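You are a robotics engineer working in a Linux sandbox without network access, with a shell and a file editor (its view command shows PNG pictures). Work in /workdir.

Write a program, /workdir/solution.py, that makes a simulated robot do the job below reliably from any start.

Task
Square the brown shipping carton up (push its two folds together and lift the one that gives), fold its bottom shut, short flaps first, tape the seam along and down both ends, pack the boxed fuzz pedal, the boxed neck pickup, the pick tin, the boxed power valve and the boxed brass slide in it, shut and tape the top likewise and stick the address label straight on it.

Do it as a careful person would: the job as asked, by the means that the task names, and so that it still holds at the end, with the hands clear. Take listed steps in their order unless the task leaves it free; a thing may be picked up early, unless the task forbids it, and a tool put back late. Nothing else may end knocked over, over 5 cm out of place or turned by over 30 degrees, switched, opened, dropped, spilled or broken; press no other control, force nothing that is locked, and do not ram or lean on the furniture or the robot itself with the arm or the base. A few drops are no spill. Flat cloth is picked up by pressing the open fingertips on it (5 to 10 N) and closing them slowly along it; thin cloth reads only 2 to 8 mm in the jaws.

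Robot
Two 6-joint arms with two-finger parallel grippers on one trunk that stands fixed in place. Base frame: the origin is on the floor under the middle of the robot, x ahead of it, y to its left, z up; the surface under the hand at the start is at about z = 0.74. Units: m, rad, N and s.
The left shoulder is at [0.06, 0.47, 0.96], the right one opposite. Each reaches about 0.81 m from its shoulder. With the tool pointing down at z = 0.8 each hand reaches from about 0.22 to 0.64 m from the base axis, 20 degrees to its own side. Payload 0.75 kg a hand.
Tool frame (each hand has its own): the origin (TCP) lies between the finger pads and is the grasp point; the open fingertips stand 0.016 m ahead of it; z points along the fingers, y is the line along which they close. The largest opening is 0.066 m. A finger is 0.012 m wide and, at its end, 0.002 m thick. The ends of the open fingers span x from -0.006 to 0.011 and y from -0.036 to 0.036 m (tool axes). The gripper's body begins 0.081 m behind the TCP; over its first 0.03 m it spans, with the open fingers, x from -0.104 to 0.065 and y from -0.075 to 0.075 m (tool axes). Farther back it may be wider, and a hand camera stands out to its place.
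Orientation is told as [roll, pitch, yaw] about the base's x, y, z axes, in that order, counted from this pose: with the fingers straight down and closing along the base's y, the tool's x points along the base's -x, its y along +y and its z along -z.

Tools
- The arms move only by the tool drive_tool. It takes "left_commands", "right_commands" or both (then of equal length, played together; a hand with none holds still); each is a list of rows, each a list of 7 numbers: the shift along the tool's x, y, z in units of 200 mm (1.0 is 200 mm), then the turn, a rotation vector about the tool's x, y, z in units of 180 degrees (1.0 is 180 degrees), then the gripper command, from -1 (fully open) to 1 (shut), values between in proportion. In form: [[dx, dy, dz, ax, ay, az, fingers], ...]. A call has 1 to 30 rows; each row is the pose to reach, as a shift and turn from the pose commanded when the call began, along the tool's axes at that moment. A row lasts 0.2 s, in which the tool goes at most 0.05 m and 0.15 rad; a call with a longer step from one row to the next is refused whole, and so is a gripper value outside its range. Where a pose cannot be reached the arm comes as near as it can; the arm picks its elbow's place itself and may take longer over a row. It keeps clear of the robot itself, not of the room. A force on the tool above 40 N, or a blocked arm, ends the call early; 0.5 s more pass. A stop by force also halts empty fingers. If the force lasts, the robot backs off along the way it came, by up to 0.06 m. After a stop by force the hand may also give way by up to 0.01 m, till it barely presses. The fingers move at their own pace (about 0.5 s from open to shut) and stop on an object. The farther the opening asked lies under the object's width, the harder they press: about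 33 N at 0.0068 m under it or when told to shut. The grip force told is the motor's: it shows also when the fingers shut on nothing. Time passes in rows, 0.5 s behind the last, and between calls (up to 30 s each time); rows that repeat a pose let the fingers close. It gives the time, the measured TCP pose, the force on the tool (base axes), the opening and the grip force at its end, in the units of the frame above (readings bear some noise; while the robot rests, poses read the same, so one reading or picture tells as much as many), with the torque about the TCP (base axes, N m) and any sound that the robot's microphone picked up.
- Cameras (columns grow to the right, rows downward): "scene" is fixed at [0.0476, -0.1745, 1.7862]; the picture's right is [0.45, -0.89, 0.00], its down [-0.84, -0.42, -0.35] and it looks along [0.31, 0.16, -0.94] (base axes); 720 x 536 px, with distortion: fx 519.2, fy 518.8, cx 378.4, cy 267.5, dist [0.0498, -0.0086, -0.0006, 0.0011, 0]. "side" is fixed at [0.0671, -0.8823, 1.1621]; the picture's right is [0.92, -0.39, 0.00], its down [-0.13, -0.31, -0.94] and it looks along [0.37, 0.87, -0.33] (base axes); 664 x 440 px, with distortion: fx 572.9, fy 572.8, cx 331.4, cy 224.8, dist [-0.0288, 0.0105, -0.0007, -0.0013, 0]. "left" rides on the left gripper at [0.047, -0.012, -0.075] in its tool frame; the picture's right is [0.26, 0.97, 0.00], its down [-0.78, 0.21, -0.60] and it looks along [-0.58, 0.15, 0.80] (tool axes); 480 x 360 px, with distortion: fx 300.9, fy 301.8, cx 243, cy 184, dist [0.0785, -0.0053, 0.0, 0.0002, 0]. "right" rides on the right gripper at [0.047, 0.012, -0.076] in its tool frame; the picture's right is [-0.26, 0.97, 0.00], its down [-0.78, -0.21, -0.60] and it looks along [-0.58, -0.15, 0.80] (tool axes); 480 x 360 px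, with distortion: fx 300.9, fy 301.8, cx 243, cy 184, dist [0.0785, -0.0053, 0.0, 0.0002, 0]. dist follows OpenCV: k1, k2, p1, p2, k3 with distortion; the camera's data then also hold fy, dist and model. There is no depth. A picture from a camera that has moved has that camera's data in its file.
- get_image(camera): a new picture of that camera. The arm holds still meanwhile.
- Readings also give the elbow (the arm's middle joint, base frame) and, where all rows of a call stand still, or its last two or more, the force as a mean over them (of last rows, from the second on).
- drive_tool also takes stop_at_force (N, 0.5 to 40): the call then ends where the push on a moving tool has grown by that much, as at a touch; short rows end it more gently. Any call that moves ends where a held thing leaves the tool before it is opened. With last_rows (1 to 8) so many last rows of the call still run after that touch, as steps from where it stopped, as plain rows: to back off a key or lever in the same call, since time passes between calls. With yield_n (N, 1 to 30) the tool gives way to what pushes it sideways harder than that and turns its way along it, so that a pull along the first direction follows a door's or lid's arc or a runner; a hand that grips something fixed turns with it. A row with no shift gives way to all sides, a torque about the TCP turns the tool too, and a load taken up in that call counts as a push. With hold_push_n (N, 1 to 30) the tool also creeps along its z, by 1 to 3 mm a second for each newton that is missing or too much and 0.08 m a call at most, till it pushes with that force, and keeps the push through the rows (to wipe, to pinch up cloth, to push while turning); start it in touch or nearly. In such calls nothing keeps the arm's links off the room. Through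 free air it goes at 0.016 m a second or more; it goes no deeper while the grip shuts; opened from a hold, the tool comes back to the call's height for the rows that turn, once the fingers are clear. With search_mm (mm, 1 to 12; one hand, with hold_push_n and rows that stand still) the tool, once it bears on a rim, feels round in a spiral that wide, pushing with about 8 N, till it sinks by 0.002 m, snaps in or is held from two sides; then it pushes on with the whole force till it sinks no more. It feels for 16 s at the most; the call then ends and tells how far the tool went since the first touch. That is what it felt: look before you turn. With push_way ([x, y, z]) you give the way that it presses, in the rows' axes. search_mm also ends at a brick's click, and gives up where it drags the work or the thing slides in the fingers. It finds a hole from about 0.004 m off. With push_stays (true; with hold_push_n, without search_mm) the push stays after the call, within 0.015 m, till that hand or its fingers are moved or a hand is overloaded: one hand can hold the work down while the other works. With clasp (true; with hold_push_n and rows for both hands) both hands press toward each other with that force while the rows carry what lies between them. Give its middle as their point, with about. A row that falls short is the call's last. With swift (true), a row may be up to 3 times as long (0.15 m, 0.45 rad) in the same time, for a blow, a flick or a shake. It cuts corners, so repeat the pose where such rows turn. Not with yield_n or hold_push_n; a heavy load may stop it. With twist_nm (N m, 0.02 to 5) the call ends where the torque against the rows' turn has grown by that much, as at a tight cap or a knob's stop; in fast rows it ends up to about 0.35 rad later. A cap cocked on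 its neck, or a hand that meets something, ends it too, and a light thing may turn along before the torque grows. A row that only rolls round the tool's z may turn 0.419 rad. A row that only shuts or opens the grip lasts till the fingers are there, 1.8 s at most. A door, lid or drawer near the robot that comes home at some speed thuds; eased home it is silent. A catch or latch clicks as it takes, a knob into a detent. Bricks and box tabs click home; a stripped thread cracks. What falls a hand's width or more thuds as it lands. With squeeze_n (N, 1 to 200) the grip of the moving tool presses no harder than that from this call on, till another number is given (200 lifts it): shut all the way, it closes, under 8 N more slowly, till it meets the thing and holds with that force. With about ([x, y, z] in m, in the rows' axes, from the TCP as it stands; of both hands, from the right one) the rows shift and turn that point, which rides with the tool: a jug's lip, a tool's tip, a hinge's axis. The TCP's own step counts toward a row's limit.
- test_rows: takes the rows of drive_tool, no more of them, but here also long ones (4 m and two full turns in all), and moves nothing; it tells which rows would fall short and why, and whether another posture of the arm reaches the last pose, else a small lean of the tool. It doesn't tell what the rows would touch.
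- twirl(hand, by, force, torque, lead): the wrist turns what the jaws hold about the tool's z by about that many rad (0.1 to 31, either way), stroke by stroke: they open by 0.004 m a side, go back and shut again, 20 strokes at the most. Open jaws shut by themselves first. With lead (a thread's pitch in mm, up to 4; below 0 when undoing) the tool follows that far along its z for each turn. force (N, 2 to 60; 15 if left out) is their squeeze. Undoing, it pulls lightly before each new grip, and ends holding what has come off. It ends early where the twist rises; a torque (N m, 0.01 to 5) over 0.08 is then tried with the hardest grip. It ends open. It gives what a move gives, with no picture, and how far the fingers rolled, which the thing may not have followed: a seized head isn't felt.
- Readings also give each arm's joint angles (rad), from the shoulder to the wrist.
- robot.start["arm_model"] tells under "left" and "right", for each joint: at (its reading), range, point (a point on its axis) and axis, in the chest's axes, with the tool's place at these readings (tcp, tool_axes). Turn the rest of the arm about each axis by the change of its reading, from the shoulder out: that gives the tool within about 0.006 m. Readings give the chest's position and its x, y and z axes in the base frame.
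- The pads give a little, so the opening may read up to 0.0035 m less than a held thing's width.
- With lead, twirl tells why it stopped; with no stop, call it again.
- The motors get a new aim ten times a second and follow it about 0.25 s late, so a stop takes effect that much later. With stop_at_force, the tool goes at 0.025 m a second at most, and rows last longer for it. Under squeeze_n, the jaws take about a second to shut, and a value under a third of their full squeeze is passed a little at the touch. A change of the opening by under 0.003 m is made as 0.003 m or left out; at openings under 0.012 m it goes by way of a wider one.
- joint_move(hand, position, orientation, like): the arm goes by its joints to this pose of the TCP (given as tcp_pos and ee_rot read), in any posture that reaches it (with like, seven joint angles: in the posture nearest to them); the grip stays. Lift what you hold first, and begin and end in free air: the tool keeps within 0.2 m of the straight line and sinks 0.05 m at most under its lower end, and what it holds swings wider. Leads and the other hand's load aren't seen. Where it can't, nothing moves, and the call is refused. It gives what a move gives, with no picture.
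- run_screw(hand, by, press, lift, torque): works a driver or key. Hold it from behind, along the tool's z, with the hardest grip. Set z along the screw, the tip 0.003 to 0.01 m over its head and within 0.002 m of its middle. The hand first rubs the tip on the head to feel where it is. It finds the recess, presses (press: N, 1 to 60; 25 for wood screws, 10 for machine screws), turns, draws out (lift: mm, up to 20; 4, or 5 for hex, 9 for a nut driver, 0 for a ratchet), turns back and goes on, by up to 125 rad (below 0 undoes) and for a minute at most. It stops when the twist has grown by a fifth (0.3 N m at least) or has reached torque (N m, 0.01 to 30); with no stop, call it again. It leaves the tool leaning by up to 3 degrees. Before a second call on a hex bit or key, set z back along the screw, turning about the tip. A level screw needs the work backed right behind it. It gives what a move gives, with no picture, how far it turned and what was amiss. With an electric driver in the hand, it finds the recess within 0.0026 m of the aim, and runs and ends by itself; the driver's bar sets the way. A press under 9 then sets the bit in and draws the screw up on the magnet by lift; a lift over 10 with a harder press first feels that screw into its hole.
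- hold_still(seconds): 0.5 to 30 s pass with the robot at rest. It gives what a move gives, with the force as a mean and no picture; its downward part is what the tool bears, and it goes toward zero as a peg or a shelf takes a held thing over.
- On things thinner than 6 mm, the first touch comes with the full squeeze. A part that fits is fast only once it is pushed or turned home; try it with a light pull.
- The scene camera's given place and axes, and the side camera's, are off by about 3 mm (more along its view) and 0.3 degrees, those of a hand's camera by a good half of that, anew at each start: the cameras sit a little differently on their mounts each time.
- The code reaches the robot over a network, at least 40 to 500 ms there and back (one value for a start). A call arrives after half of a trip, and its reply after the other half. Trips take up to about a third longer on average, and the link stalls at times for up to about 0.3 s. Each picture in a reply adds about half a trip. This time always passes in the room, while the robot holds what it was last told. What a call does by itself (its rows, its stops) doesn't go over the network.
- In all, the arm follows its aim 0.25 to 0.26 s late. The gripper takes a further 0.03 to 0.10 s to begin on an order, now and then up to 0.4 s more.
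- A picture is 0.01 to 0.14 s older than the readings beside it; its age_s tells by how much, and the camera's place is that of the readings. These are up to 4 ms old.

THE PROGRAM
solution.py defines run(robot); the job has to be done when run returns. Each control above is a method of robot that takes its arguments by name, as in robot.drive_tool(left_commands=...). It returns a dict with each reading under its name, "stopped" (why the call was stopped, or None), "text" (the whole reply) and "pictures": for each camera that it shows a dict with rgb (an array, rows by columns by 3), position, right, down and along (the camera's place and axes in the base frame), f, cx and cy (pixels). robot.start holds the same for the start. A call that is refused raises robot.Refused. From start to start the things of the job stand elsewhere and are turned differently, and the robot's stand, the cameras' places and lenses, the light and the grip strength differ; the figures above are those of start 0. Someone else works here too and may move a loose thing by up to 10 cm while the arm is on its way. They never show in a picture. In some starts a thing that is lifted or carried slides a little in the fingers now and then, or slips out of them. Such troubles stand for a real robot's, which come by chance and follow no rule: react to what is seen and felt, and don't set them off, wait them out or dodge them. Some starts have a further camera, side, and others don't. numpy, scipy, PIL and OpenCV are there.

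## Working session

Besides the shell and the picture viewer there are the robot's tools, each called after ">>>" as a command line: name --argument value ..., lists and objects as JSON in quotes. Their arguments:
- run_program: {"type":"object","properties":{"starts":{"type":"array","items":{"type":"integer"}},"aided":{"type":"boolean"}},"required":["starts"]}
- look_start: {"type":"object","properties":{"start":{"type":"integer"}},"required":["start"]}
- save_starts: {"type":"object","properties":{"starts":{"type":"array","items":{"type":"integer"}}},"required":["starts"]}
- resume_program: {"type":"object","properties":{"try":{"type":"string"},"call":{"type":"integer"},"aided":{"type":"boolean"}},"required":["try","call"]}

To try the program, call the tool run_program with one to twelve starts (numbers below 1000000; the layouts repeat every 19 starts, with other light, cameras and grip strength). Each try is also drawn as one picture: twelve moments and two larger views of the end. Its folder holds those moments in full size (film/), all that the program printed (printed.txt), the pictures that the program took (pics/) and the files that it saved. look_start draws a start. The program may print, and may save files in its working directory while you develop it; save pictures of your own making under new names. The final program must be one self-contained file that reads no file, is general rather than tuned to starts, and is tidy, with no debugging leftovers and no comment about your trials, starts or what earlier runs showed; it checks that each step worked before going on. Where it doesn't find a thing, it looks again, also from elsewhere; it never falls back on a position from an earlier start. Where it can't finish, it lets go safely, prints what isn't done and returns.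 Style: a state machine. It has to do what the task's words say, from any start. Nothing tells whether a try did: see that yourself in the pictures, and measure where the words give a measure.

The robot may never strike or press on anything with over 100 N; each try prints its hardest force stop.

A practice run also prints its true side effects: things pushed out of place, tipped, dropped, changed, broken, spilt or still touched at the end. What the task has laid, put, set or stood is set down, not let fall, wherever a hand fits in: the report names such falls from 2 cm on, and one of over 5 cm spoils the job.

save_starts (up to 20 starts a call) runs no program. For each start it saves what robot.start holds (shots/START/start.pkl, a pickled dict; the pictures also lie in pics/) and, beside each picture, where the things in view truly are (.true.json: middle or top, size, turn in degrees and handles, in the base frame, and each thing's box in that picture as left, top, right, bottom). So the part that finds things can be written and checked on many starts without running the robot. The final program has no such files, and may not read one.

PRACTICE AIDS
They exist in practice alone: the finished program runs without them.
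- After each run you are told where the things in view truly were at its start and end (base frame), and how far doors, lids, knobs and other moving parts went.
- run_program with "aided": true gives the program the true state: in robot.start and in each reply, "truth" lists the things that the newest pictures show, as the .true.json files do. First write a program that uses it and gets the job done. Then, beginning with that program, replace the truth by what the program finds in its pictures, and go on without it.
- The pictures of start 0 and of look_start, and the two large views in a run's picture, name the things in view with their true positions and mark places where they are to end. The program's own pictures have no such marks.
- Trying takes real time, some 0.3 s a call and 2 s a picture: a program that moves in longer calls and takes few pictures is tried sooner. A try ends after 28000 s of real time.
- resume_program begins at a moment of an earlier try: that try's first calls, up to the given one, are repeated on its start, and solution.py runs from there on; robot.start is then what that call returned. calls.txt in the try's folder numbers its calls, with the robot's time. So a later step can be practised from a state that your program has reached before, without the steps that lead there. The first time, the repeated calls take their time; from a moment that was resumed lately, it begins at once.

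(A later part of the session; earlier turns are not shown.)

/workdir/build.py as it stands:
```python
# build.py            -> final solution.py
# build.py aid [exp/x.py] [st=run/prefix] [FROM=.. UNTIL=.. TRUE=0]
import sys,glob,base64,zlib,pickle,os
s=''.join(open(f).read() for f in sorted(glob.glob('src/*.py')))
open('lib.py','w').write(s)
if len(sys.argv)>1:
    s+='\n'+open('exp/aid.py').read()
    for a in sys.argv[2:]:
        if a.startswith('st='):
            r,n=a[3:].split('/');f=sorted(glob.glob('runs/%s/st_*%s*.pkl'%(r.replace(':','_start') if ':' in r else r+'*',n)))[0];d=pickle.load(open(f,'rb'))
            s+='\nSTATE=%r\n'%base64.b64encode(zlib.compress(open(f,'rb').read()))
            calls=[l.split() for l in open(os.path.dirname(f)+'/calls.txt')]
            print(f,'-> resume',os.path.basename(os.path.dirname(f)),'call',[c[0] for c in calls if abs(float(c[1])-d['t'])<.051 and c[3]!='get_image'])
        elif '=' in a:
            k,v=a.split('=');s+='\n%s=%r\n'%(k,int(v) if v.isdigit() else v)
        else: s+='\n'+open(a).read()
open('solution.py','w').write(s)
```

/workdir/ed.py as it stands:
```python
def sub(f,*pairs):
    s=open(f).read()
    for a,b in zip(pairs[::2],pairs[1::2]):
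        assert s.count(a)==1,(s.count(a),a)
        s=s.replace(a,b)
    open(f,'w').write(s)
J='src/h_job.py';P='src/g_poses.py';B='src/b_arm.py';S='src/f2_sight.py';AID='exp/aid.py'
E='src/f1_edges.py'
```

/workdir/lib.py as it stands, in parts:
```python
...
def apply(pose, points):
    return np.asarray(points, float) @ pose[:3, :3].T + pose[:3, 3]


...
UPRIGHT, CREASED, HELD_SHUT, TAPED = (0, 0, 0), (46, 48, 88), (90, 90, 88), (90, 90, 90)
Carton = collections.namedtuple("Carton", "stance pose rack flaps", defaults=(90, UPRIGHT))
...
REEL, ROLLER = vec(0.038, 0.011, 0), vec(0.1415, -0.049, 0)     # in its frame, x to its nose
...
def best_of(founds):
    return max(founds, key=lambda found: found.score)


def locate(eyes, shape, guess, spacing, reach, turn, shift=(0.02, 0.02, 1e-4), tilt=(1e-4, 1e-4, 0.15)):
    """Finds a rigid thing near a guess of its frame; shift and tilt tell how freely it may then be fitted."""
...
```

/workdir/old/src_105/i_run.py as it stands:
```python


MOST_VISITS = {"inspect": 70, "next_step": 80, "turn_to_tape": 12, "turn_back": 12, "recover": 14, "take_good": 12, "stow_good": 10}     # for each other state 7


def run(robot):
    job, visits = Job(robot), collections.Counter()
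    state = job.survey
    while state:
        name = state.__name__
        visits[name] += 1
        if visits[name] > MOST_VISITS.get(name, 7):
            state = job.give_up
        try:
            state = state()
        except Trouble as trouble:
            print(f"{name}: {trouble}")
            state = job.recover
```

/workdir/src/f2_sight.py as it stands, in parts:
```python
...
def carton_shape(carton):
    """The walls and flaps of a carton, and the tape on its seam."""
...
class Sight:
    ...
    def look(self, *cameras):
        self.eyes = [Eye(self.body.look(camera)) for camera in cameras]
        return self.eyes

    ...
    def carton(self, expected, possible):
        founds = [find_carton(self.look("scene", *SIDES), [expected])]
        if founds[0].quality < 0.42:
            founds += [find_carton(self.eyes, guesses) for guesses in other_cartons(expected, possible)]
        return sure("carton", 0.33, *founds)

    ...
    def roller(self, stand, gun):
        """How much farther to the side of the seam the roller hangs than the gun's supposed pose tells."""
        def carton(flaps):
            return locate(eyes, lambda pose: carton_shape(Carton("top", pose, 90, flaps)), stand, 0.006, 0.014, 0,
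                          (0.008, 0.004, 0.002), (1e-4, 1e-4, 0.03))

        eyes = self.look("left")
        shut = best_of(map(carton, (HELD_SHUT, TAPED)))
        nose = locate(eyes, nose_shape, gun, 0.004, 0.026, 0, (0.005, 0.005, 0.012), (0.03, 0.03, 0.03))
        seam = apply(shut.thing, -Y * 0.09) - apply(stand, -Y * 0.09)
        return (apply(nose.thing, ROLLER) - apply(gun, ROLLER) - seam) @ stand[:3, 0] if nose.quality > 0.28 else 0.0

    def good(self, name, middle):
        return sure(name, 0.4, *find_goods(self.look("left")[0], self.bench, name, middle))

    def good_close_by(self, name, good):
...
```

```bash
cd /workdir; cat src/h_job.py | sed -n 331,660p; cat src/i_run.py
```

```text
        behind = on_long_flap(sign, start, 0.012)
        move(right=[shifted(behind, Z * 0.045 - Y * 0.07), shifted(behind, Z * 0.045)], free=True)
        body.settle(0.002, sides=["right"])
        move(right=[behind], speed=0.08, free=True)
        for end, push in ((10, inward * 4), (35, inward * 5 - Z * 2), (60, inward * 3 - Z * 4), (92, -Z * 7)):
            if end > start:
                move(right=[on_long_flap(sign, angle) for angle in np.linspace(start, end, 4)], speed=0.06,
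                     pushes=dict(right=push))
                start = end
            if self.right.miss[2] > 0.02:
                raise Trouble("the long flap jams")

    def fold_short_flaps(self):
        """Folds the short flaps in, both at once so that the carton stays put, and keeps them down with one hand."""
        body, move, stand = self.body, self.move, self.carton.pose

        def hands(angle, lift=0.0):
            return [stand @ on_short_flap(sign, angle, lift) for sign in (1, -1)]

        body.swing(*(shifted(hand, Z * 0.06) for hand in hands(0, 0.06)), openings=dict(left=0, right=0))
        self.sight.check_unmoved(self.carton)
        body.both(hands(0, 0.025), free=True)
        body.settle()
        body.both(*(hands(angle) for angle in np.linspace(0, 104, 9)), speed=0.08, pushes=down(left=3, right=3))
        if max(self.left.miss[2], self.right.miss[2]) > 0.015:
            raise Trouble("the short flaps do not go down")
        move([on_short_flap(1, 80, 0.003), on_short_flap(1, 50, 0.02), shifted(spanning(45, 0.015), Z * 0.015)],
             openings=dict(left=[0, 0, OPENING]), speed=0.12, free=True)
        body.settle(0.002, sides=["left"])
        move([spanning(angle) for angle in (50, 65, 80, 90, 98)], speed=0.08, pushes=down(left=3))
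        clear = shifted(on_short_flap(-1, 70, 0.02), Z * 0.04 - Y * 0.05)
        move(right=[on_short_flap(-1, 80, 0.005), clear], speed=0.08)

    def fold(self):
        """Folds the far long flap over the short ones and holds it down while the near one is folded."""
        body, move, (stance, stand, _, (near, far, _)) = self.body, self.move, self.carton
        if far < 36:
            self.fold_short_flaps()
        else:
            body.swing(shifted(stand @ spanning(98), Z * 0.12), openings=dict(left=OPENING, right=0),
                       right=shifted(stand @ on_long_flap(1, far), Z * 0.1 - Y * 0.07))
        self.push_long_flap(1, far)
        holding = touching(leaning(Y, 25, Y, (0.035, 0.045, 0)), Z)
        over = [shifted(holding, by) for by in ((-0.03, 0.02, 0.06), (0, 0, 0.04))]
        move([shifted(spanning(98), (0, 0.01, 0.03)), *over], openings=dict(left=[OPENING, 0, 0]), speed=0.1, free=True,
             squeeze_n=200)
        body.fingers(self.left, 0, rows=2)
        body.settle(0.002, sides=["left"])
        move([holding], speed=0.06, pushes=down(left=9))
        move(right=[shifted(on_long_flap(1, 90), by) for by in (Z * 0.04, Z * 0.07 - Y * 0.09)], free=True)
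        self.push_long_flap(-1, near)
        clear = on_long_flap(-1, 40, 0.02)
        move([shifted(holding, by) for by in ((0.01, 0, 0.03), (0.03, 0, 0.06), (0, 0.1, 0.1))],
             [on_long_flap(-1, 60, 0.003), clear, shifted(clear, Z * 0.05 - Y * 0.09)], speed=0.1, free=True)
        return self.expect(stance, stand, flaps=CREASED)

    # ------------------------------------------------------------ taping

    def gun_way(self, gun):
        """The hand's poses from the grip, leaning as little as its wrist allows, up to where the gun is in the air."""
        for roll in range(6, 26, 2):
            grip = turned(GUN_GRIP, X * roll * DEG, GUN_GRIP[:3, 3] * (1, 1, 0))
            with contextlib.suppress(OutOfReach):
                q = self.right.posture(gun @ grip, -1)
                if q[3] < 0 and self.right.slack(q) > 0.02:
                    way = [gun @ gun_on_nose(share) @ grip for share in (0, 0.1, 0.25, 0.4, 0.6, 0.8, 1)]
                    return way + [shifted(turned(way[-1], -Z * 10 * DEG, way[-1][:3, 3]), Z * 0.22)]
        raise OutOfReach("the tape gun is out of reach")

    def look_for_gun(self, aside):
        guess, arm = shifted(self.gun, aside), self.right
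        looking = turned(GUN_GRIP, X * 20 * DEG, Z * 0)
        self.body.swing(right=arm.posture(arm.peering(looking, guess[:3, 3], 0.3), -1))
        return self.sight.gun(guess)

    def take_gun(self):
        """Grips the handle as deep as the bench allows and tips the gun up over its nose."""
        body, arm = self.body, self.right
        self.gun = seek(self.look_for_gun)
        if self.gun_home is None:
            self.gun_home = self.gun
        way = self.gun_way(self.gun)
        body.line(right=way[0] @ frame((0, 0, -0.07)), openings=dict(right=0.04), free=True)
        body.settle(sides=["right"])
        if body.lower(arm, way[0] @ frame((0, 0, -0.012))) > 0.008:
            raise Trouble("the fingers do not get round the tape gun's handle")
        body.line(right=way[0], speed=0.05, free=True)
        body.settle(sides=["right"])
        body.fingers(arm, 0, rows=5, squeeze_n=200)
        if abs(arm.opening - HANDLE) > 0.004:
            raise Trouble("the tape gun's handle is not in the grip")
        self.load["right"] = self.return_gun
        arm.carry(2.5, apply(inv(GUN_GRIP), (-0.047, 0, 0)), apply(inv(GUN_GRIP), ROLLER))
        body.line(right=way[1:-1], speed=0.1, holding=True)
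        arm.carry(4.5, apply(inv(GUN_GRIP), (0.02, 0, 0)), arm.point)
        body.line(right=way[-1], speed=0.12, holding=True)

    def return_gun(self):
        """Stands the gun on its nose where it lay, and lets it sink on its side."""
        body, arm, way = self.body, self.right, self.gun_way(shifted(self.gun_home, -Y * 0.005))
        if arm.opening < HANDLE / 2:
            arm.carry()
            del self.load["right"]
            raise Trouble("the tape gun has slipped out")
        body.line(right=[way[-1], shifted(way[-2], Z * 0.02)], speed=0.12)
        body.line(right=way[-2], speed=0.05)
        arm.carry(2.5, apply(inv(GUN_GRIP), (-0.047, 0, 0)), arm.point)
        body.line(right=way[-3::-1], speed=0.1)
        arm.carry()
        del self.load["right"]
        self.gun = self.gun_home
        body.fingers(arm, 0.04, rows=4)
        body.line(right=[way[0] @ frame((0, 0, -0.05)), shifted(way[2], Z * 0.17)], speed=0.1, free=True)
        return self.inspect

    def tape(self):
        """Holds the flaps shut and runs the gun up the far end, along the seam and down the near end."""
        body, (stance, stand, *_) = self.body, self.carton
        astride = stand @ touching(leaning(Y, 42, X, (0, 0.075, 0)), Z)
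        beside = stand @ touching(leaning(X, 38, Y, (0.057, 0.02, 0)), Z)
        body.swing(left=[shifted(astride, Z * 0.14 + stand[:3, 1] * 0.03), shifted(astride, Z * 0.07)],
                   openings=dict(left=OPENING))
        self.sight.check_unmoved(self.carton)
        body.settle(sides=["left"])
        body.line(left=[shifted(astride, Z * 0.04), astride], speed=0.06, openings=dict(left=[OPENING, 0.04]),
                  pushes=down(left=8))
        self.take_gun()
        roller, high = Roller(body, self.sight, stand), LEVELS["bottom"] - stand[2, 3]
        try:
            roller.approach(high)
            roller.far_half()
            self.expect(stance, stand, flaps=TAPED)
            self.make_way(astride, beside)
            roller.near_half()
        except Trouble:
            roller.tear_off()
            raise
        self.strips[stance] += 1
        self.unchecked = True
        body.line(left=[shifted(beside, Z * 0.04), shifted(beside, Z * 0.12 + stand[:3, 0] * 0.18)], free=True)
        roller.roll((0.15, 0.1 + high, 55), speed=0.1)
        return self.return_gun

    def make_way(self, astride, beside):
        """Takes the left hand off the seam, and holds the carton down beside it."""
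        body, (across, along, _) = self.body, self.carton.pose[:3, :3].T
        body.line(left=shifted(astride, Z * 0.03 + along * 0.02), speed=0.06)
        body.swing(left=[shifted(astride, Z * 0.07 + along * 0.06 + across * 0.1),
                         shifted(beside, Z * 0.04 + across * 0.03)])
        body.line(left=shifted(beside, Z * 0.015), free=True)
        body.settle(sides=["left"])
        body.line(left=beside, speed=0.05, pushes=down(left=12))

    def check_tape(self):
        """Has the seam taped again where the pictures show a gap."""
        self.unchecked, stance = False, self.carton.stance
        if self.sight.tape_on(self.carton) or self.strips[stance] > 2:
            self.taped.add(stance)
        return self.next_step

    # ------------------------------------------------------------ packing

    def spread(self):
        """Bends the long flaps outward, so that a hand fits in between them."""
        body, (stance, stand, _, (near, far, short)) = self.body, self.carton

        def flaps(angle, lift=0.0, inward=0.0):
            return [stand @ inside_long_flap(sign, angle + inward * max(0, now), lift)
                    for sign, now in ((1, far), (-1, near))]

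        body.swing(*(shifted(hand, Z * 0.06) for hand in flaps(0, 0.02, 1)), openings=dict(left=0, right=0))
        self.sight.check_unmoved(self.carton)
        body.both(flaps(0, 0.02, 1), free=True)
        body.settle()
        body.both(*(flaps(-angle) for angle in np.linspace(0, 80, 7)), speed=0.08, pushes=down(left=3, right=3))
        body.both(flaps(-55), flaps(-30, 0.005), [shifted(hand, Z * 0.08) for hand in flaps(-20, 0.01)], speed=0.1,
                  free=True)
        return self.expect(stance, stand, flaps=(-35, -35, short))

    def look_for_good(self, aside):
        middle = self.tray[:3, 3] + aside
        self.body.swing(left=self.left.peering(leaning(Y, 10, X), middle, 0.36))
        return self.sight.good(self.to_pack[0], middle)

    def grip_on(self, good):
        """The handier of the two ways to grip one of the goods, in its frame."""
        arm, choices = self.left, []
        for yaw in (90, -90):
            hand = good.pose @ flat_frame(0, 0, 0, yaw * DEG) @ on_good(self.to_pack[0])
            if hand[0, 3] < 0.28 and abs(hand[0, 1]) > 0.7:
                hand = turned(hand, Y * 8 * DEG, apply(hand, Z * TIP))
            with contextlib.suppress(OutOfReach):
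                q = arm.posture(hand)
                choices.append((min(arm.slack(q), 0.3) - 0.05 * abs(q[5]), inv(good.pose) @ hand))
        if not choices:
            raise OutOfReach(f"the {self.to_pack[0]} is out of reach")
        return max(choices, key=lambda choice: choice[0])[1]

    def take_good(self):
        """Picks up the next of the goods, unless it has slipped into the carton already."""
        body, arm, name = self.body, self.left, self.to_pack[0]
        try:
            good = seek(self.look_for_good, ROUND_TRAY)
        except Unseen:
            body.swing(left=arm.peering(leaning(Y, 40, X), self.carton.pose[:3, 3], 0.26))
            if not self.sight.good_inside(name, self.carton.pose):
                raise
            self.to_pack.pop(0)
            return self.inspect
        grip = self.grip_on(good)
        body.swing(left=arm.peering(good.pose @ grip, good.pose[:3, 3], 0.19))
        good = self.sight.good_close_by(name, good)
        hand = good.pose @ grip
        body.line(left=shifted(hand, Z * 0.03), openings=dict(left=min(OPENING, good.size[1] + 0.018)), free=True)
        body.settle(sides=["left"])
        if body.lower(arm, hand) > 0.007:
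            raise Trouble(f"the fingers do not get round the {name}")
        body.fingers(arm, 0, rows=6, squeeze_n=12)
        width, self.heights[name] = sorted(GOODS[name][1:], key=lambda side: abs(side - 0.001 - arm.opening))
        if not -0.007 < arm.opening - width < 0.004:
            raise Trouble(f"the {name} is not in the grip")
        self.load["left"], self.taken_from = self.return_good, hand
        body.line(left=shifted(hand, Z * 0.08), holding=True)
        return self.stow_good

    def stow_good(self):
        """Sets what the left hand holds down at its place in the carton."""
        body, arm, name = self.body, self.left, self.to_pack[0]
        (x, y, under), width, grip = PACKING[name], arm.opening, on_good(name)
        floor = TABLE + 0.006 + self.heights[under]
        place = self.carton.pose @ frame((x, y, floor + self.heights[name] - LEVELS["top"]))
        tilt = np.sign(x) * (0 if under else 9) * DEG
        hand = shifted(place @ frame(axes=rot(-Y * tilt)) @ grip, Z * (0.002 + abs(tilt) * width / 2))
        above = place @ shifted(turned(grip, -X * 8 * DEG, Z * 0), (-x / 2, 0, LEVELS["top"] + FLAP + 0.015 - floor))
        body.swing(left=[shifted(above, Y * 0.2), above], holding=True)
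        self.sight.check_unmoved(self.carton)
        body.line(left=shifted(hand, Z * 0.065), holding=True, free=True)
        body.settle(0.002, sides=["left"])
        short = body.lower(arm, hand, holding=True)
        if arm.opening < 0.015:
            raise Trouble(f"the {name} has slipped out")
        if place[2, 3] + short > LEVELS["top"] - 0.008:
            raise Trouble(f"the {name} finds no room in the carton")
        del self.load["left"]
        self.to_pack.pop(0)
        arm.aim_q = arm.q + arm.offset
        body.fingers(arm, min(OPENING, width + 0.01), rows=4)
        body.line(left=[shifted(hand, Z * 0.065), above], speed=0.1)
        return self.inspect

    def return_good(self):
        body, arm, hand = self.body, self.left, self.taken_from
        if arm.opening > 0.015:
            body.swing(left=[shifted(hand, Z * 0.2), shifted(hand, Z * 0.06)])
            body.lower(arm, hand)
        del self.load["left"]
        body.fingers(arm, arm.opening + 0.012, rows=4)
        body.line(left=shifted(arm.aim, Z * 0.05), speed=0.1)
        return self.inspect

    # ------------------------------------------------------------ labelling

    def look_for_label(self, aside):
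        guess = frame((*(self.tray[:2, 3] + aside[:2] - (0.068, 0.722)), FEEDER_TOP))
        self.body.swing(right=self.right.peering(leaning(-Y, 30, -X), guess[:3, 3], 0.28))
        return self.sight.label(guess, 0.09)

    def take_label(self):
        """Gets a finger under the label's free corner, tips it up, and pinches it off the feeder."""
        body, label = self.body, seek(self.look_for_label)
        beside = shifted(under_label(0, 0.036), -Y * 0.022)
        body.swing(right=[label @ shifted(beside, Z * 0.13), label @ shifted(beside, Z * 0.05 - Y * 0.04)])
        label = self.sight.label(label, 0.025)
        body.line(right=[label @ shifted(beside, Z * 0.03), label @ beside], speed=0.06, free=True,
                  openings=dict(right=0.036))
        body.settle(sides=["right"])
        body.line(right=label @ under_label(0, 0.036), speed=0.03)
        body.line(right=[label @ under_label(8, 0.028), label @ under_label(15, 0.02)], speed=0.03, rows=4,
                  openings=dict(right=[0.028, 0.02]))
        body.line(right=label @ under_label(20, 0), rows=5, openings=dict(right=[0]), squeeze_n=200)
        self.load["right"] = self.inspect
        body.line(right=[label @ under_label(42, 0), shifted(label @ under_label(42, 0), Z * 0.1)], speed=0.06)
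        return self.inspect

    def stick_label(self):
        """Sees how the label hangs in the right hand, lays it in its place, and holds it there with the left."""
        body, arm, place = self.body, self.right, self.carton.pose @ LABEL_PLACE

        def look(aside):
            body.swing(left=self.watching(aside)[0])
            return self.sight.held_label(place @ frame(Z * 0.037, rot(-X * 14 * DEG)))

        body.swing(right=[arm.posture(place @ at_label(-0.014, z, 10), -1) for z in (0.16, 0.043)])
        body.settle(sides=["right"])
        self.sight.check_unmoved(self.carton)
        try:
            seen = seek(look)
        except Unseen:
            del self.load["right"]
            raise
        hand = place @ inv(flat_frame(*seen[:2, 3], place[2, 3] + 0.04, yaw_of(seen))) @ arm.aim
        body.swing(left=shifted(place @ on_label(0.015, 0.12), Y * 0.08), openings=dict(left=0.04))
        body.line(right=shifted(hand, Z * 0.02), speed=0.05, free=True)
        body.settle(sides=["right"])
        body.line(right=hand, speed=0.03)
        body.line(left=place @ on_label(0.015, 0.025), free=True)
        body.settle(sides=["left"])
        body.line(left=place @ on_label(0.015), speed=0.04, pushes=down(left=7))
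        del self.load["right"]
        self.label = "laid"
        body.line(right=shifted(hand, Z * 0.007), rows=4, openings=dict(right=[0.016]))
        body.line(right=shifted(arm.aim, -place[:3, 1] * 0.035), speed=0.03)
        body.line(right=shifted(arm.aim, Z * 0.12 - place[:3, 1] * 0.05), free=True)
        return self.press_label

    def press_label(self):
        body, arm, place = self.body, self.left, self.carton.pose @ LABEL_PLACE
        for along in (-0.005, -0.025, -0.042, 0.028, 0.042):
            body.line(left=[shifted(arm.aim, Z * 0.015), place @ on_label(along, 0.015)], speed=0.08,
                      openings=dict(left=0.04))
            body.line(left=place @ on_label(along), speed=0.05, rows=3, pushes=down(left=7))
        self.label = "pressed"
        body.line(left=[shifted(arm.aim, Z * 0.03), shifted(arm.aim, Z * 0.1 + Y * 0.08)], speed=0.08)
        return self.inspect


# ---------------------------------------------------------------- running the state machine

# How often a state may be entered before the job is given up.
MOST_VISITS = collections.defaultdict(lambda: 7, inspect=70, next_step=80, turn_to_tape=12, turn_back=12, recover=14,
                                      take_good=12, stow_good=10)


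def run(robot):
    job, visits = Job(robot), collections.Counter()
    state = job.survey
    while state:
        name = state.__name__
        visits[name] += 1
        if visits[name] > MOST_VISITS[name]:
            state = job.give_up
        try:
            state = state()
        except Trouble as trouble:
            print(f"{name}: {trouble}")
            state = job.recover
```

```bash
cd /workdir; export OMP_NUM_THREADS=1; python3 - <<'E'
from ed import *
sub('src/f2_sight.py','''        def carton(flaps):
            return locate(eyes, lambda pose: carton_shape(Carton("top", pose, 90, flaps)), stand, 0.006, 0.014, 0,
                          (0.008, 0.004, 0.002), (1e-4, 1e-4, 0.03))

        eyes = self.look("left")
        shut = best_of(map(carton, (HELD_SHUT, TAPED)))
        nose = locate(eyes, nose_shape, gun, 0.004, 0.026, 0, (0.005, 0.005, 0.012), (0.03, 0.03, 0.03))
        seam = apply(shut.thing, -Y * 0.09) - apply(stand, -Y * 0.09)
        return (apply(nose.thing, ROLLER) - apply(gun, ROLLER) - seam) @ stand[:3, 0] if nose.quality > 0.28 else 0.0
''','''        eyes = self.look("left")
        shut = locate(eyes, lambda pose: carton_shape(Carton("top", pose, 90, HELD_SHUT)), stand, 0.006, 0.014, 0,
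                      (0.008, 0.004, 0.002), (1e-4, 1e-4, 0.03))
        nose = locate(eyes, nose_shape, gun, 0.004, 0.026, 0, (0.005, 0.005, 0.012), (0.03, 0.03, 0.03))
        seam = (apply(shut.thing, -Y * 0.09) - apply(stand, -Y * 0.09)) @ stand[:3, 0]
        if shut.quality < 0.21 or abs(seam) > 0.012:
            seam = 0.0
        return (apply(nose.thing, ROLLER) - apply(gun, ROLLER)) @ stand[:3, 0] - seam if nose.quality > 0.28 else 0.0
''')
E
awk 'length>120' src/*; python3 build.py aid && SRC=0 timeout 500 python3 dry.py 2 5 2>&1 | tail -20
```

```text
start 2 [0.38  0.222] dry ok: 771 s, 392 calls
    fold hands 3@1576
    set_upright l-cam-slide 6@1510
    stow_goodT l-rail-wall1 2@1808; l-finger-wall0 5@1816; l-slack- 0@1817; l-d405-wall7 6@1817; l-finger-wall3 2@1808; l-finger-wall4 3@1816; l-finger-wall1 4@1816; l-rail-wall4 5@1808
    foldT hands 3@1576
    take_labelT r-finger-feeder -0@1846
    stick_labelT hands 1@1880
start 5 [0.33  0.372] dry ok: 764 s, 388 calls
    stand_up r-cam-gun 2@1505
    fold hands 3@1576
    set_upright r-rail-gun 4@1505
    stow_goodT l-rail-wall1 2@1808; l-finger-wall0 5@1816; l-finger-wall3 2@1808; l-finger-wall4 3@1816; l-finger-wall1 4@1816; l-rail-wall4 5@1808
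    foldT hands 3@1576
    take_labelT r-finger-feeder -0@1846
    stick_labelT hands 1@1880
```

```bash
cd /workdir; cat src/b_arm.py
```

```text
# ---------------------------------------------------------------- arms

JOINTS = [0, 1, 3, 4, 5, 6]
TOOL_DOWN = np.diag([-1.0, 1, -1])
TIP = 0.016
OPENING = 0.066
REACH = 0.578
STIFFNESS = vec(80, 215, 215, 62, 250, 14)


def camera_pose(picture):
    axes = np.column_stack([picture["right"], picture["down"], picture["along"]])
    return frame(picture["position"], Rotation.from_matrix(axes).as_matrix())


class Arm:
    """Kinematics of one arm, with the correction from its readings to its true pose."""

    def __init__(self, start, side):
        model = start["arm_model"][side]
        chest = np.array(start["chest position"])
        self.side = side
        self.sign = 1 if side == "left" else -1
        self.home = np.array(model["at"])[JOINTS]
        self.limits = np.array(model["range"])[JOINTS]
        self.points = np.array(model["point"])[JOINTS] + chest
        self.axes = unit(np.array(model["axis"])[JOINTS])
        axes = Rotation.from_matrix(np.array(model["tool_axes"]).T).as_matrix()
        self.tcp = frame(np.array(model["tcp"]) + chest, axes)
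        self.offset = np.zeros(6)
        self.mount = np.eye(4)
        self.grip = -1.0
        self.carry()
        self.read(start)
        self.resync()
        self.camera = inv(self.reading) @ camera_pose(start["pictures"][side])

    def read(self, reply):
        turn = Rotation.from_euler("xyz", reply[self.side + "_ee_rot"]).as_matrix()
        self.reading = frame(reply[self.side + "_tcp_pos"], turn @ TOOL_DOWN)
        self.q = self.solve(self.reading, np.array(reply[self.side + "_joint angles"])[JOINTS])[0]
        self.force = np.array(reply[self.side + "_ft_force"])
        self.opening = reply[self.side + "_finger_gap"]

    def carry(self, weight=0.0, middle=Z * 0, point=Z * TIP):
        """Tells what the hand bears, and with which point it pushes (both in the tool's frame)."""
        self.weight, self.middle, self.point = weight, middle, point

    def resync(self):
        self.command, self.aim_q = self.reading.copy(), self.q + self.offset
        self.rubbing, self.push = np.zeros(6), np.zeros(3)

    def ordered(self, q, rubbing, push):
        """The pose to order so that the soft, rubbing joints come to q with the fingertips pushing."""
        now, places, axes = self.chain(q - self.offset)
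        radius = norm(((now[:3, 3] + places[4]) / 2 - self.points[1])[:2])
        trail = rubbing * vec(0.0045, 0.024 * radius, 0.007, 0.003, 0.003, 0.006)
        torque = (np.cross(axes, apply(now, self.point) - places) @ push
                  + np.cross(axes, apply(now, self.middle) - places) @ Z * self.weight)
        return self.forward(q - self.offset + trail + torque / STIFFNESS)

    def learn(self, share):
        """In free air, what is left between aim and pose is an error in the tracked command."""
        miss = self.reading @ inv(self.forward(self.aim_q - self.offset))
        self.command = blend(self.command, miss @ self.command, share)

    def chain(self, q):
        """Tool pose, joint places and joint axes at the angles q."""
        turn, shift, places, axes = np.eye(3), np.zeros(3), [], []
        for point, axis, angle in zip(self.points, self.axes, q - self.home):
            places.append(turn @ point + shift)
            axes.append(turn @ axis)
            step = rot(axes[-1] * angle)
            turn, shift = step @ turn, step @ (shift - places[-1]) + places[-1]
        return frame(shift, turn) @ self.tcp, np.array(places), np.array(axes)

    def forward(self, q):
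        return self.chain(q)[0]

    def solve(self, pose, q):
        """The joint angles near q for a tool pose, and the error that is left."""
        for _ in range(40):
            now, places, axes = self.chain(q)
            error = np.r_[pose[:3, 3] - now[:3, 3], 0.2 * rotvec(pose[:3, :3] @ now[:3, :3].T)]
            if norm(error) < 2e-5:
                break
            jac = np.vstack([np.cross(axes, now[:3, 3] - places).T, 0.2 * axes.T])
            step = np.linalg.solve(jac.T @ jac + 1e-5 * np.eye(6), jac.T @ error)
            q = q + step * min(1, 0.4 / np.abs(step).max())
        return q, norm(error)

    def slack(self, q):
        """How far (rad) a posture is from the joints' ends and from a stretched elbow."""
        q = q - self.offset
        stretch = 6 * (REACH - norm(self.chain(q)[1][4] - self.points[1]))
        return min((q - self.limits[:, 0]).min() - 0.04, (self.limits[:, 1] - q).min() - 0.04, stretch)

    def posture(self, pose, wrist_bend=1):
        """The elbow-up posture for a tool pose, with the wrist bent down (1) or up (-1)."""
        pose = self.eased(pose)
        wrist = apply(pose, (0, 0, -0.2)) - self.points[1]
        heading = np.arctan2(wrist[1], wrist[0]) * self.axes[0, 2]
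        distance = min(norm(wrist), 0.6)
        half = np.arccos(distance / 0.606)
        rise = np.arctan2(wrist[2], norm(wrist[:2]))
        q = vec(heading, 1.374 - rise - half, 2 * half + 0.197, 0, 0, 0)
        now, _, axes = self.chain(q)
        forearm = now[:3, 2]
        bend = wrist_bend * np.cross(forearm, pose[:3, 2])
        q[4] = wrist_bend * np.arctan2(norm(bend), forearm @ pose[:3, 2])
        q[3] = np.arctan2(axes[3] @ np.cross(axes[4], bend), axes[4] @ bend)
        now, _, axes = self.chain(q)
        q[5] = np.arctan2(axes[5] @ np.cross(now[:3, 1], pose[:3, 1]), now[:3, 1] @ pose[:3, 1])
        q, error = self.solve(pose, q)
        if error > 1e-3 or self.slack(q) < -0.035:
            raise OutOfReach(f"the {self.side} hand cannot reach its goal")
        return q

    def eased(self, pose):
        """Leans a hand that is just out of reach toward the shoulder, about the point that it works with."""
        point, shoulder = apply(pose, self.point), self.points[1]
        for _ in range(30):
            wrist = apply(pose, (0, 0, -0.2))
            if norm(wrist - shoulder) < REACH:
                break
            pose = turned(pose, unit(np.cross(wrist - point, shoulder - point)) * DEG / 2, point)
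        return pose

    def peering(self, hand, target, distance):
        """Shifts a hand so that its camera sees a target above the fingers, from a distance."""
        camera = hand @ self.camera
        return shifted(hand, target - apply(camera, unit((-0.03, -0.22, 1)) * distance))

    @property
    def pose(self):
        return self.forward(self.q + self.offset)

    @property
    def aim(self):
        return self.forward(self.aim_q)

    @property
    def miss(self):
        """How far the point that the hand works with is off its aim."""
        return apply(self.pose, self.point) - apply(self.aim, self.point)

    @property
    def tip(self):
        return apply(self.pose, Z * TIP)


def grip_for(opening):
    return float(np.clip(1 - 2 * opening / OPENING, -1, 1))


class Body:
    """Moves both arms along paths given in true poses, and takes pictures."""

    def __init__(self, robot):
        self.robot = robot
        self.left, self.right = (Arm(robot.start, side) for side in SIDES)
        self.arms = {"left": self.left, "right": self.right}
        self.scene_fix = np.eye(4)
        self.sounds = []

    def call(self, control, **arguments):
        try:
            return getattr(self.robot, control)(**arguments)
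        except self.robot.Refused as refusal:
            raise Trouble(str(refusal)) from refusal

    def take(self, reply):
        self.sounds += re.findall(r"[a-z]+", str(reply.get("heard", "")))
        for arm in self.arms.values():
            arm.read(reply)
        return reply

    def play(self, tracks, free=False, pushes=None, holding=False, **options):
        """Runs one list of (joint angles, grip) per arm."""
        count = max(len(track) for track in tracks.values())
        plans = {}
        for side, track in tracks.items():
            arm = self.arms[side]
            q, rubbing, plans[side] = arm.aim_q, arm.rubbing, []
            ramp = np.zeros((count, 3))
            if pushes and side in pushes:
                ramp = np.linspace(arm.push, pushes[side], count + 1)[1:]
            for (goal, grip), push in zip(track + track[-1:] * count, ramp):
                q, rubbing = goal, np.clip(rubbing + (goal - q) / 0.001, -1, 1)
                plans[side].append((arm.ordered(q, rubbing, push), grip, q, rubbing, push))
        k = 0
        while k < len(plans[side]):
            before = {s: plan[k - 1][0] if k else self.arms[s].command for s, plan in plans.items()}
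            if any(d > 0.049 or a > 0.147 for d, a in (gap(before[s], plans[s][k][0]) for s in plans)):
                for side, plan in plans.items():
                    plan.insert(k, (blend(before[side], plan[k][0], 0.5), *plan[k][1:]))
            else:
                k += 1
        first = 0
        while first < k:
            rows = {}
            for side, plan in plans.items():
                arm, part = self.arms[side], plan[first:first + 30]
                steps = [(inv(arm.command) @ pose, grip) for pose, grip, *_ in part]
                rows[side + "_commands"] = [
                    [float(v) for v in (*(step[:3, 3] / 0.2), *(rotvec(step[:3, :3]) / np.pi), grip)]
                    for step, grip in steps]
                arm.command, arm.grip, arm.aim_q, arm.rubbing, arm.push = part[-1]
            reply = self.take(self.call("drive_tool", **rows, **options))
            short = [key for key in reply if "out of reach" in key or "short" in key]
            for side in plans:
                if reply["stopped"] or any(side in key for key in short):
                    self.arms[side].resync()
            let_go = re.search(r"row (\d+).*held thing left", reply["stopped"] or "")
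            if let_go and not holding:
                first += int(let_go[1]) - 1
                rest = {side: [(q, grip) for _, grip, q, *_ in plan[first:]] for side, plan in plans.items()}
                return self.play(rest, free, pushes, **options)
            if reply["stopped"]:
                raise Trouble(reply["stopped"])
            if short:
                raise OutOfReach(short[0])
            first += 30
        if free:
            for side in plans:
                self.arms[side].learn(0.6)

    def settle(self, within=0.001, tries=3, sides=SIDES):
        """Brings hands in free air closer to their aims."""
        for _ in range(tries):
            tracks = {}
            for side in sides:
                arm = self.arms[side]
                if norm(arm.force) > 22 and norm(arm.miss) > within:
                    raise Trouble(f"the {side} hand is blocked")
                if norm(arm.miss) > within:
                    tracks[side] = [(arm.aim_q, arm.grip)]
                    arm.aim_q = arm.q + arm.offset
            if tracks:
                self.play(tracks, free=True)

    def lower(self, arm, pose, **options):
        """Goes down to a pose in short steps till something holds the hand up, and tells how far above it that is."""
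        start = arm.aim
        for share in np.linspace(0, 1, int(gap(start, pose)[0] / 0.014) + 2)[1:]:
            self.line(**{arm.side: blend(start, pose, share)}, speed=0.07, **options)
            if arm.miss[2] > 0.006:
                break
        return arm.tip[2] - apply(pose, Z * TIP)[2]

    def line(self, left=None, right=None, speed=0.15, openings=None, rows=1, **options):
        """Takes the hands in step through poses, on straight lines."""
        paths = {side: [self.arms[side].aim] + (path if isinstance(path, list) else [path])
                 for side, path in zip(SIDES, (left, right)) if path is not None}
        legs = max(len(path) for path in paths.values()) - 1
        paths = {s: p + p[-1:] * (legs + 1 - len(p)) for s, p in paths.items()}
        lengths = [max(max(d / (0.2 * speed), a / min(0.13, speed), 1e-6)
                       for d, a in (gap(p[k], p[k + 1]) for p in paths.values())) for k in range(legs)]
        marks = np.r_[0, np.cumsum(lengths)]
        times = np.interp(np.linspace(0, marks[-1], max(rows, int(marks[-1]) + 1) + 1)[1:], marks, np.arange(legs + 1))
        tracks = {}
        for side, path in paths.items():
            arm = self.arms[side]
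            q, tracks[side] = arm.aim_q, []
            grip = [arm.grip]
            if openings and side in openings:
                wanted = openings[side]
                grip = grip + list(map(grip_for, wanted)) if isinstance(wanted, list) else [grip_for(wanted)]
            for t in times:
                k = min(int(t), legs - 1)
                q, error = arm.solve(arm.eased(blend(path[k], path[k + 1], t - k)), q)
                if error > 1e-3 or arm.slack(q) < -0.035:
                    raise OutOfReach(f"the {side} hand cannot reach along its way")
                tracks[side].append((q, float(np.interp(t, np.arange(len(grip)), grip))))
        self.play(tracks, **options)

    def swing(self, left=None, right=None, openings=None, **options):
        """Takes the hands through poses in free air, by their joints."""
        tracks = {}
        for side, path in zip(SIDES, (left, right)):
            if path is None:
                continue
            arm = self.arms[side]
            q, tracks[side] = arm.aim_q, []
            grip = grip_for(openings[side]) if openings and side in openings else arm.grip
            for pose in path if isinstance(path, list) else [path]:
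                goal = pose if pose.ndim == 1 else arm.posture(pose)
                fine = [arm.forward(q + (goal - q) * t) for t in np.linspace(0, 1, 21)]
                size = np.array([gap(a, b) for a, b in zip(fine, fine[1:])]) / (0.046, 0.138)
                count = int(max(20 * size.max(), np.abs(goal - q).max() / 0.2)) + 1
                tracks[side] += [(q + (goal - q) * (k + 1) / count, grip) for k in range(count)]
                q = goal
        with contextlib.suppress(OutOfReach):
            self.play(tracks, free=True, **options)
        for side, track in tracks.items():
            arm, (goal, grip) = self.arms[side], track[-1]
            if np.abs(arm.q + arm.offset - goal).max() > 0.6 or np.any(arm.aim_q != goal):
                self.change_posture(arm, goal - arm.offset)
                self.play({side: [(goal, grip)] * 2}, free=True, **options)

    def change_posture(self, arm, q):
        """Takes an arm to a posture that it did not find by itself along the rows."""
        pose = arm.forward(q)
        angles = Rotation.from_matrix(pose[:3, :3] @ TOOL_DOWN).as_euler("xyz")
        self.take(self.call("joint_move", hand=arm.side, position=pose[:3, 3].tolist(), orientation=angles.tolist(),
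                            like=np.insert(q, 2, 0).tolist()))
        arm.resync()

    def both(self, *pairs, **options):
        """Takes the hands through pairs of poses."""
        self.line(*map(list, zip(*pairs)), **options)

    def fingers(self, arm, opening, rows=3, **options):
        """Sets the opening of a hand where it stands."""
        self.play({arm.side: [(arm.aim_q, grip_for(opening))] * rows}, **options)

    def look(self, camera):
        return View(self.call("get_image", camera=camera)["pictures"][camera], camera, self)
```

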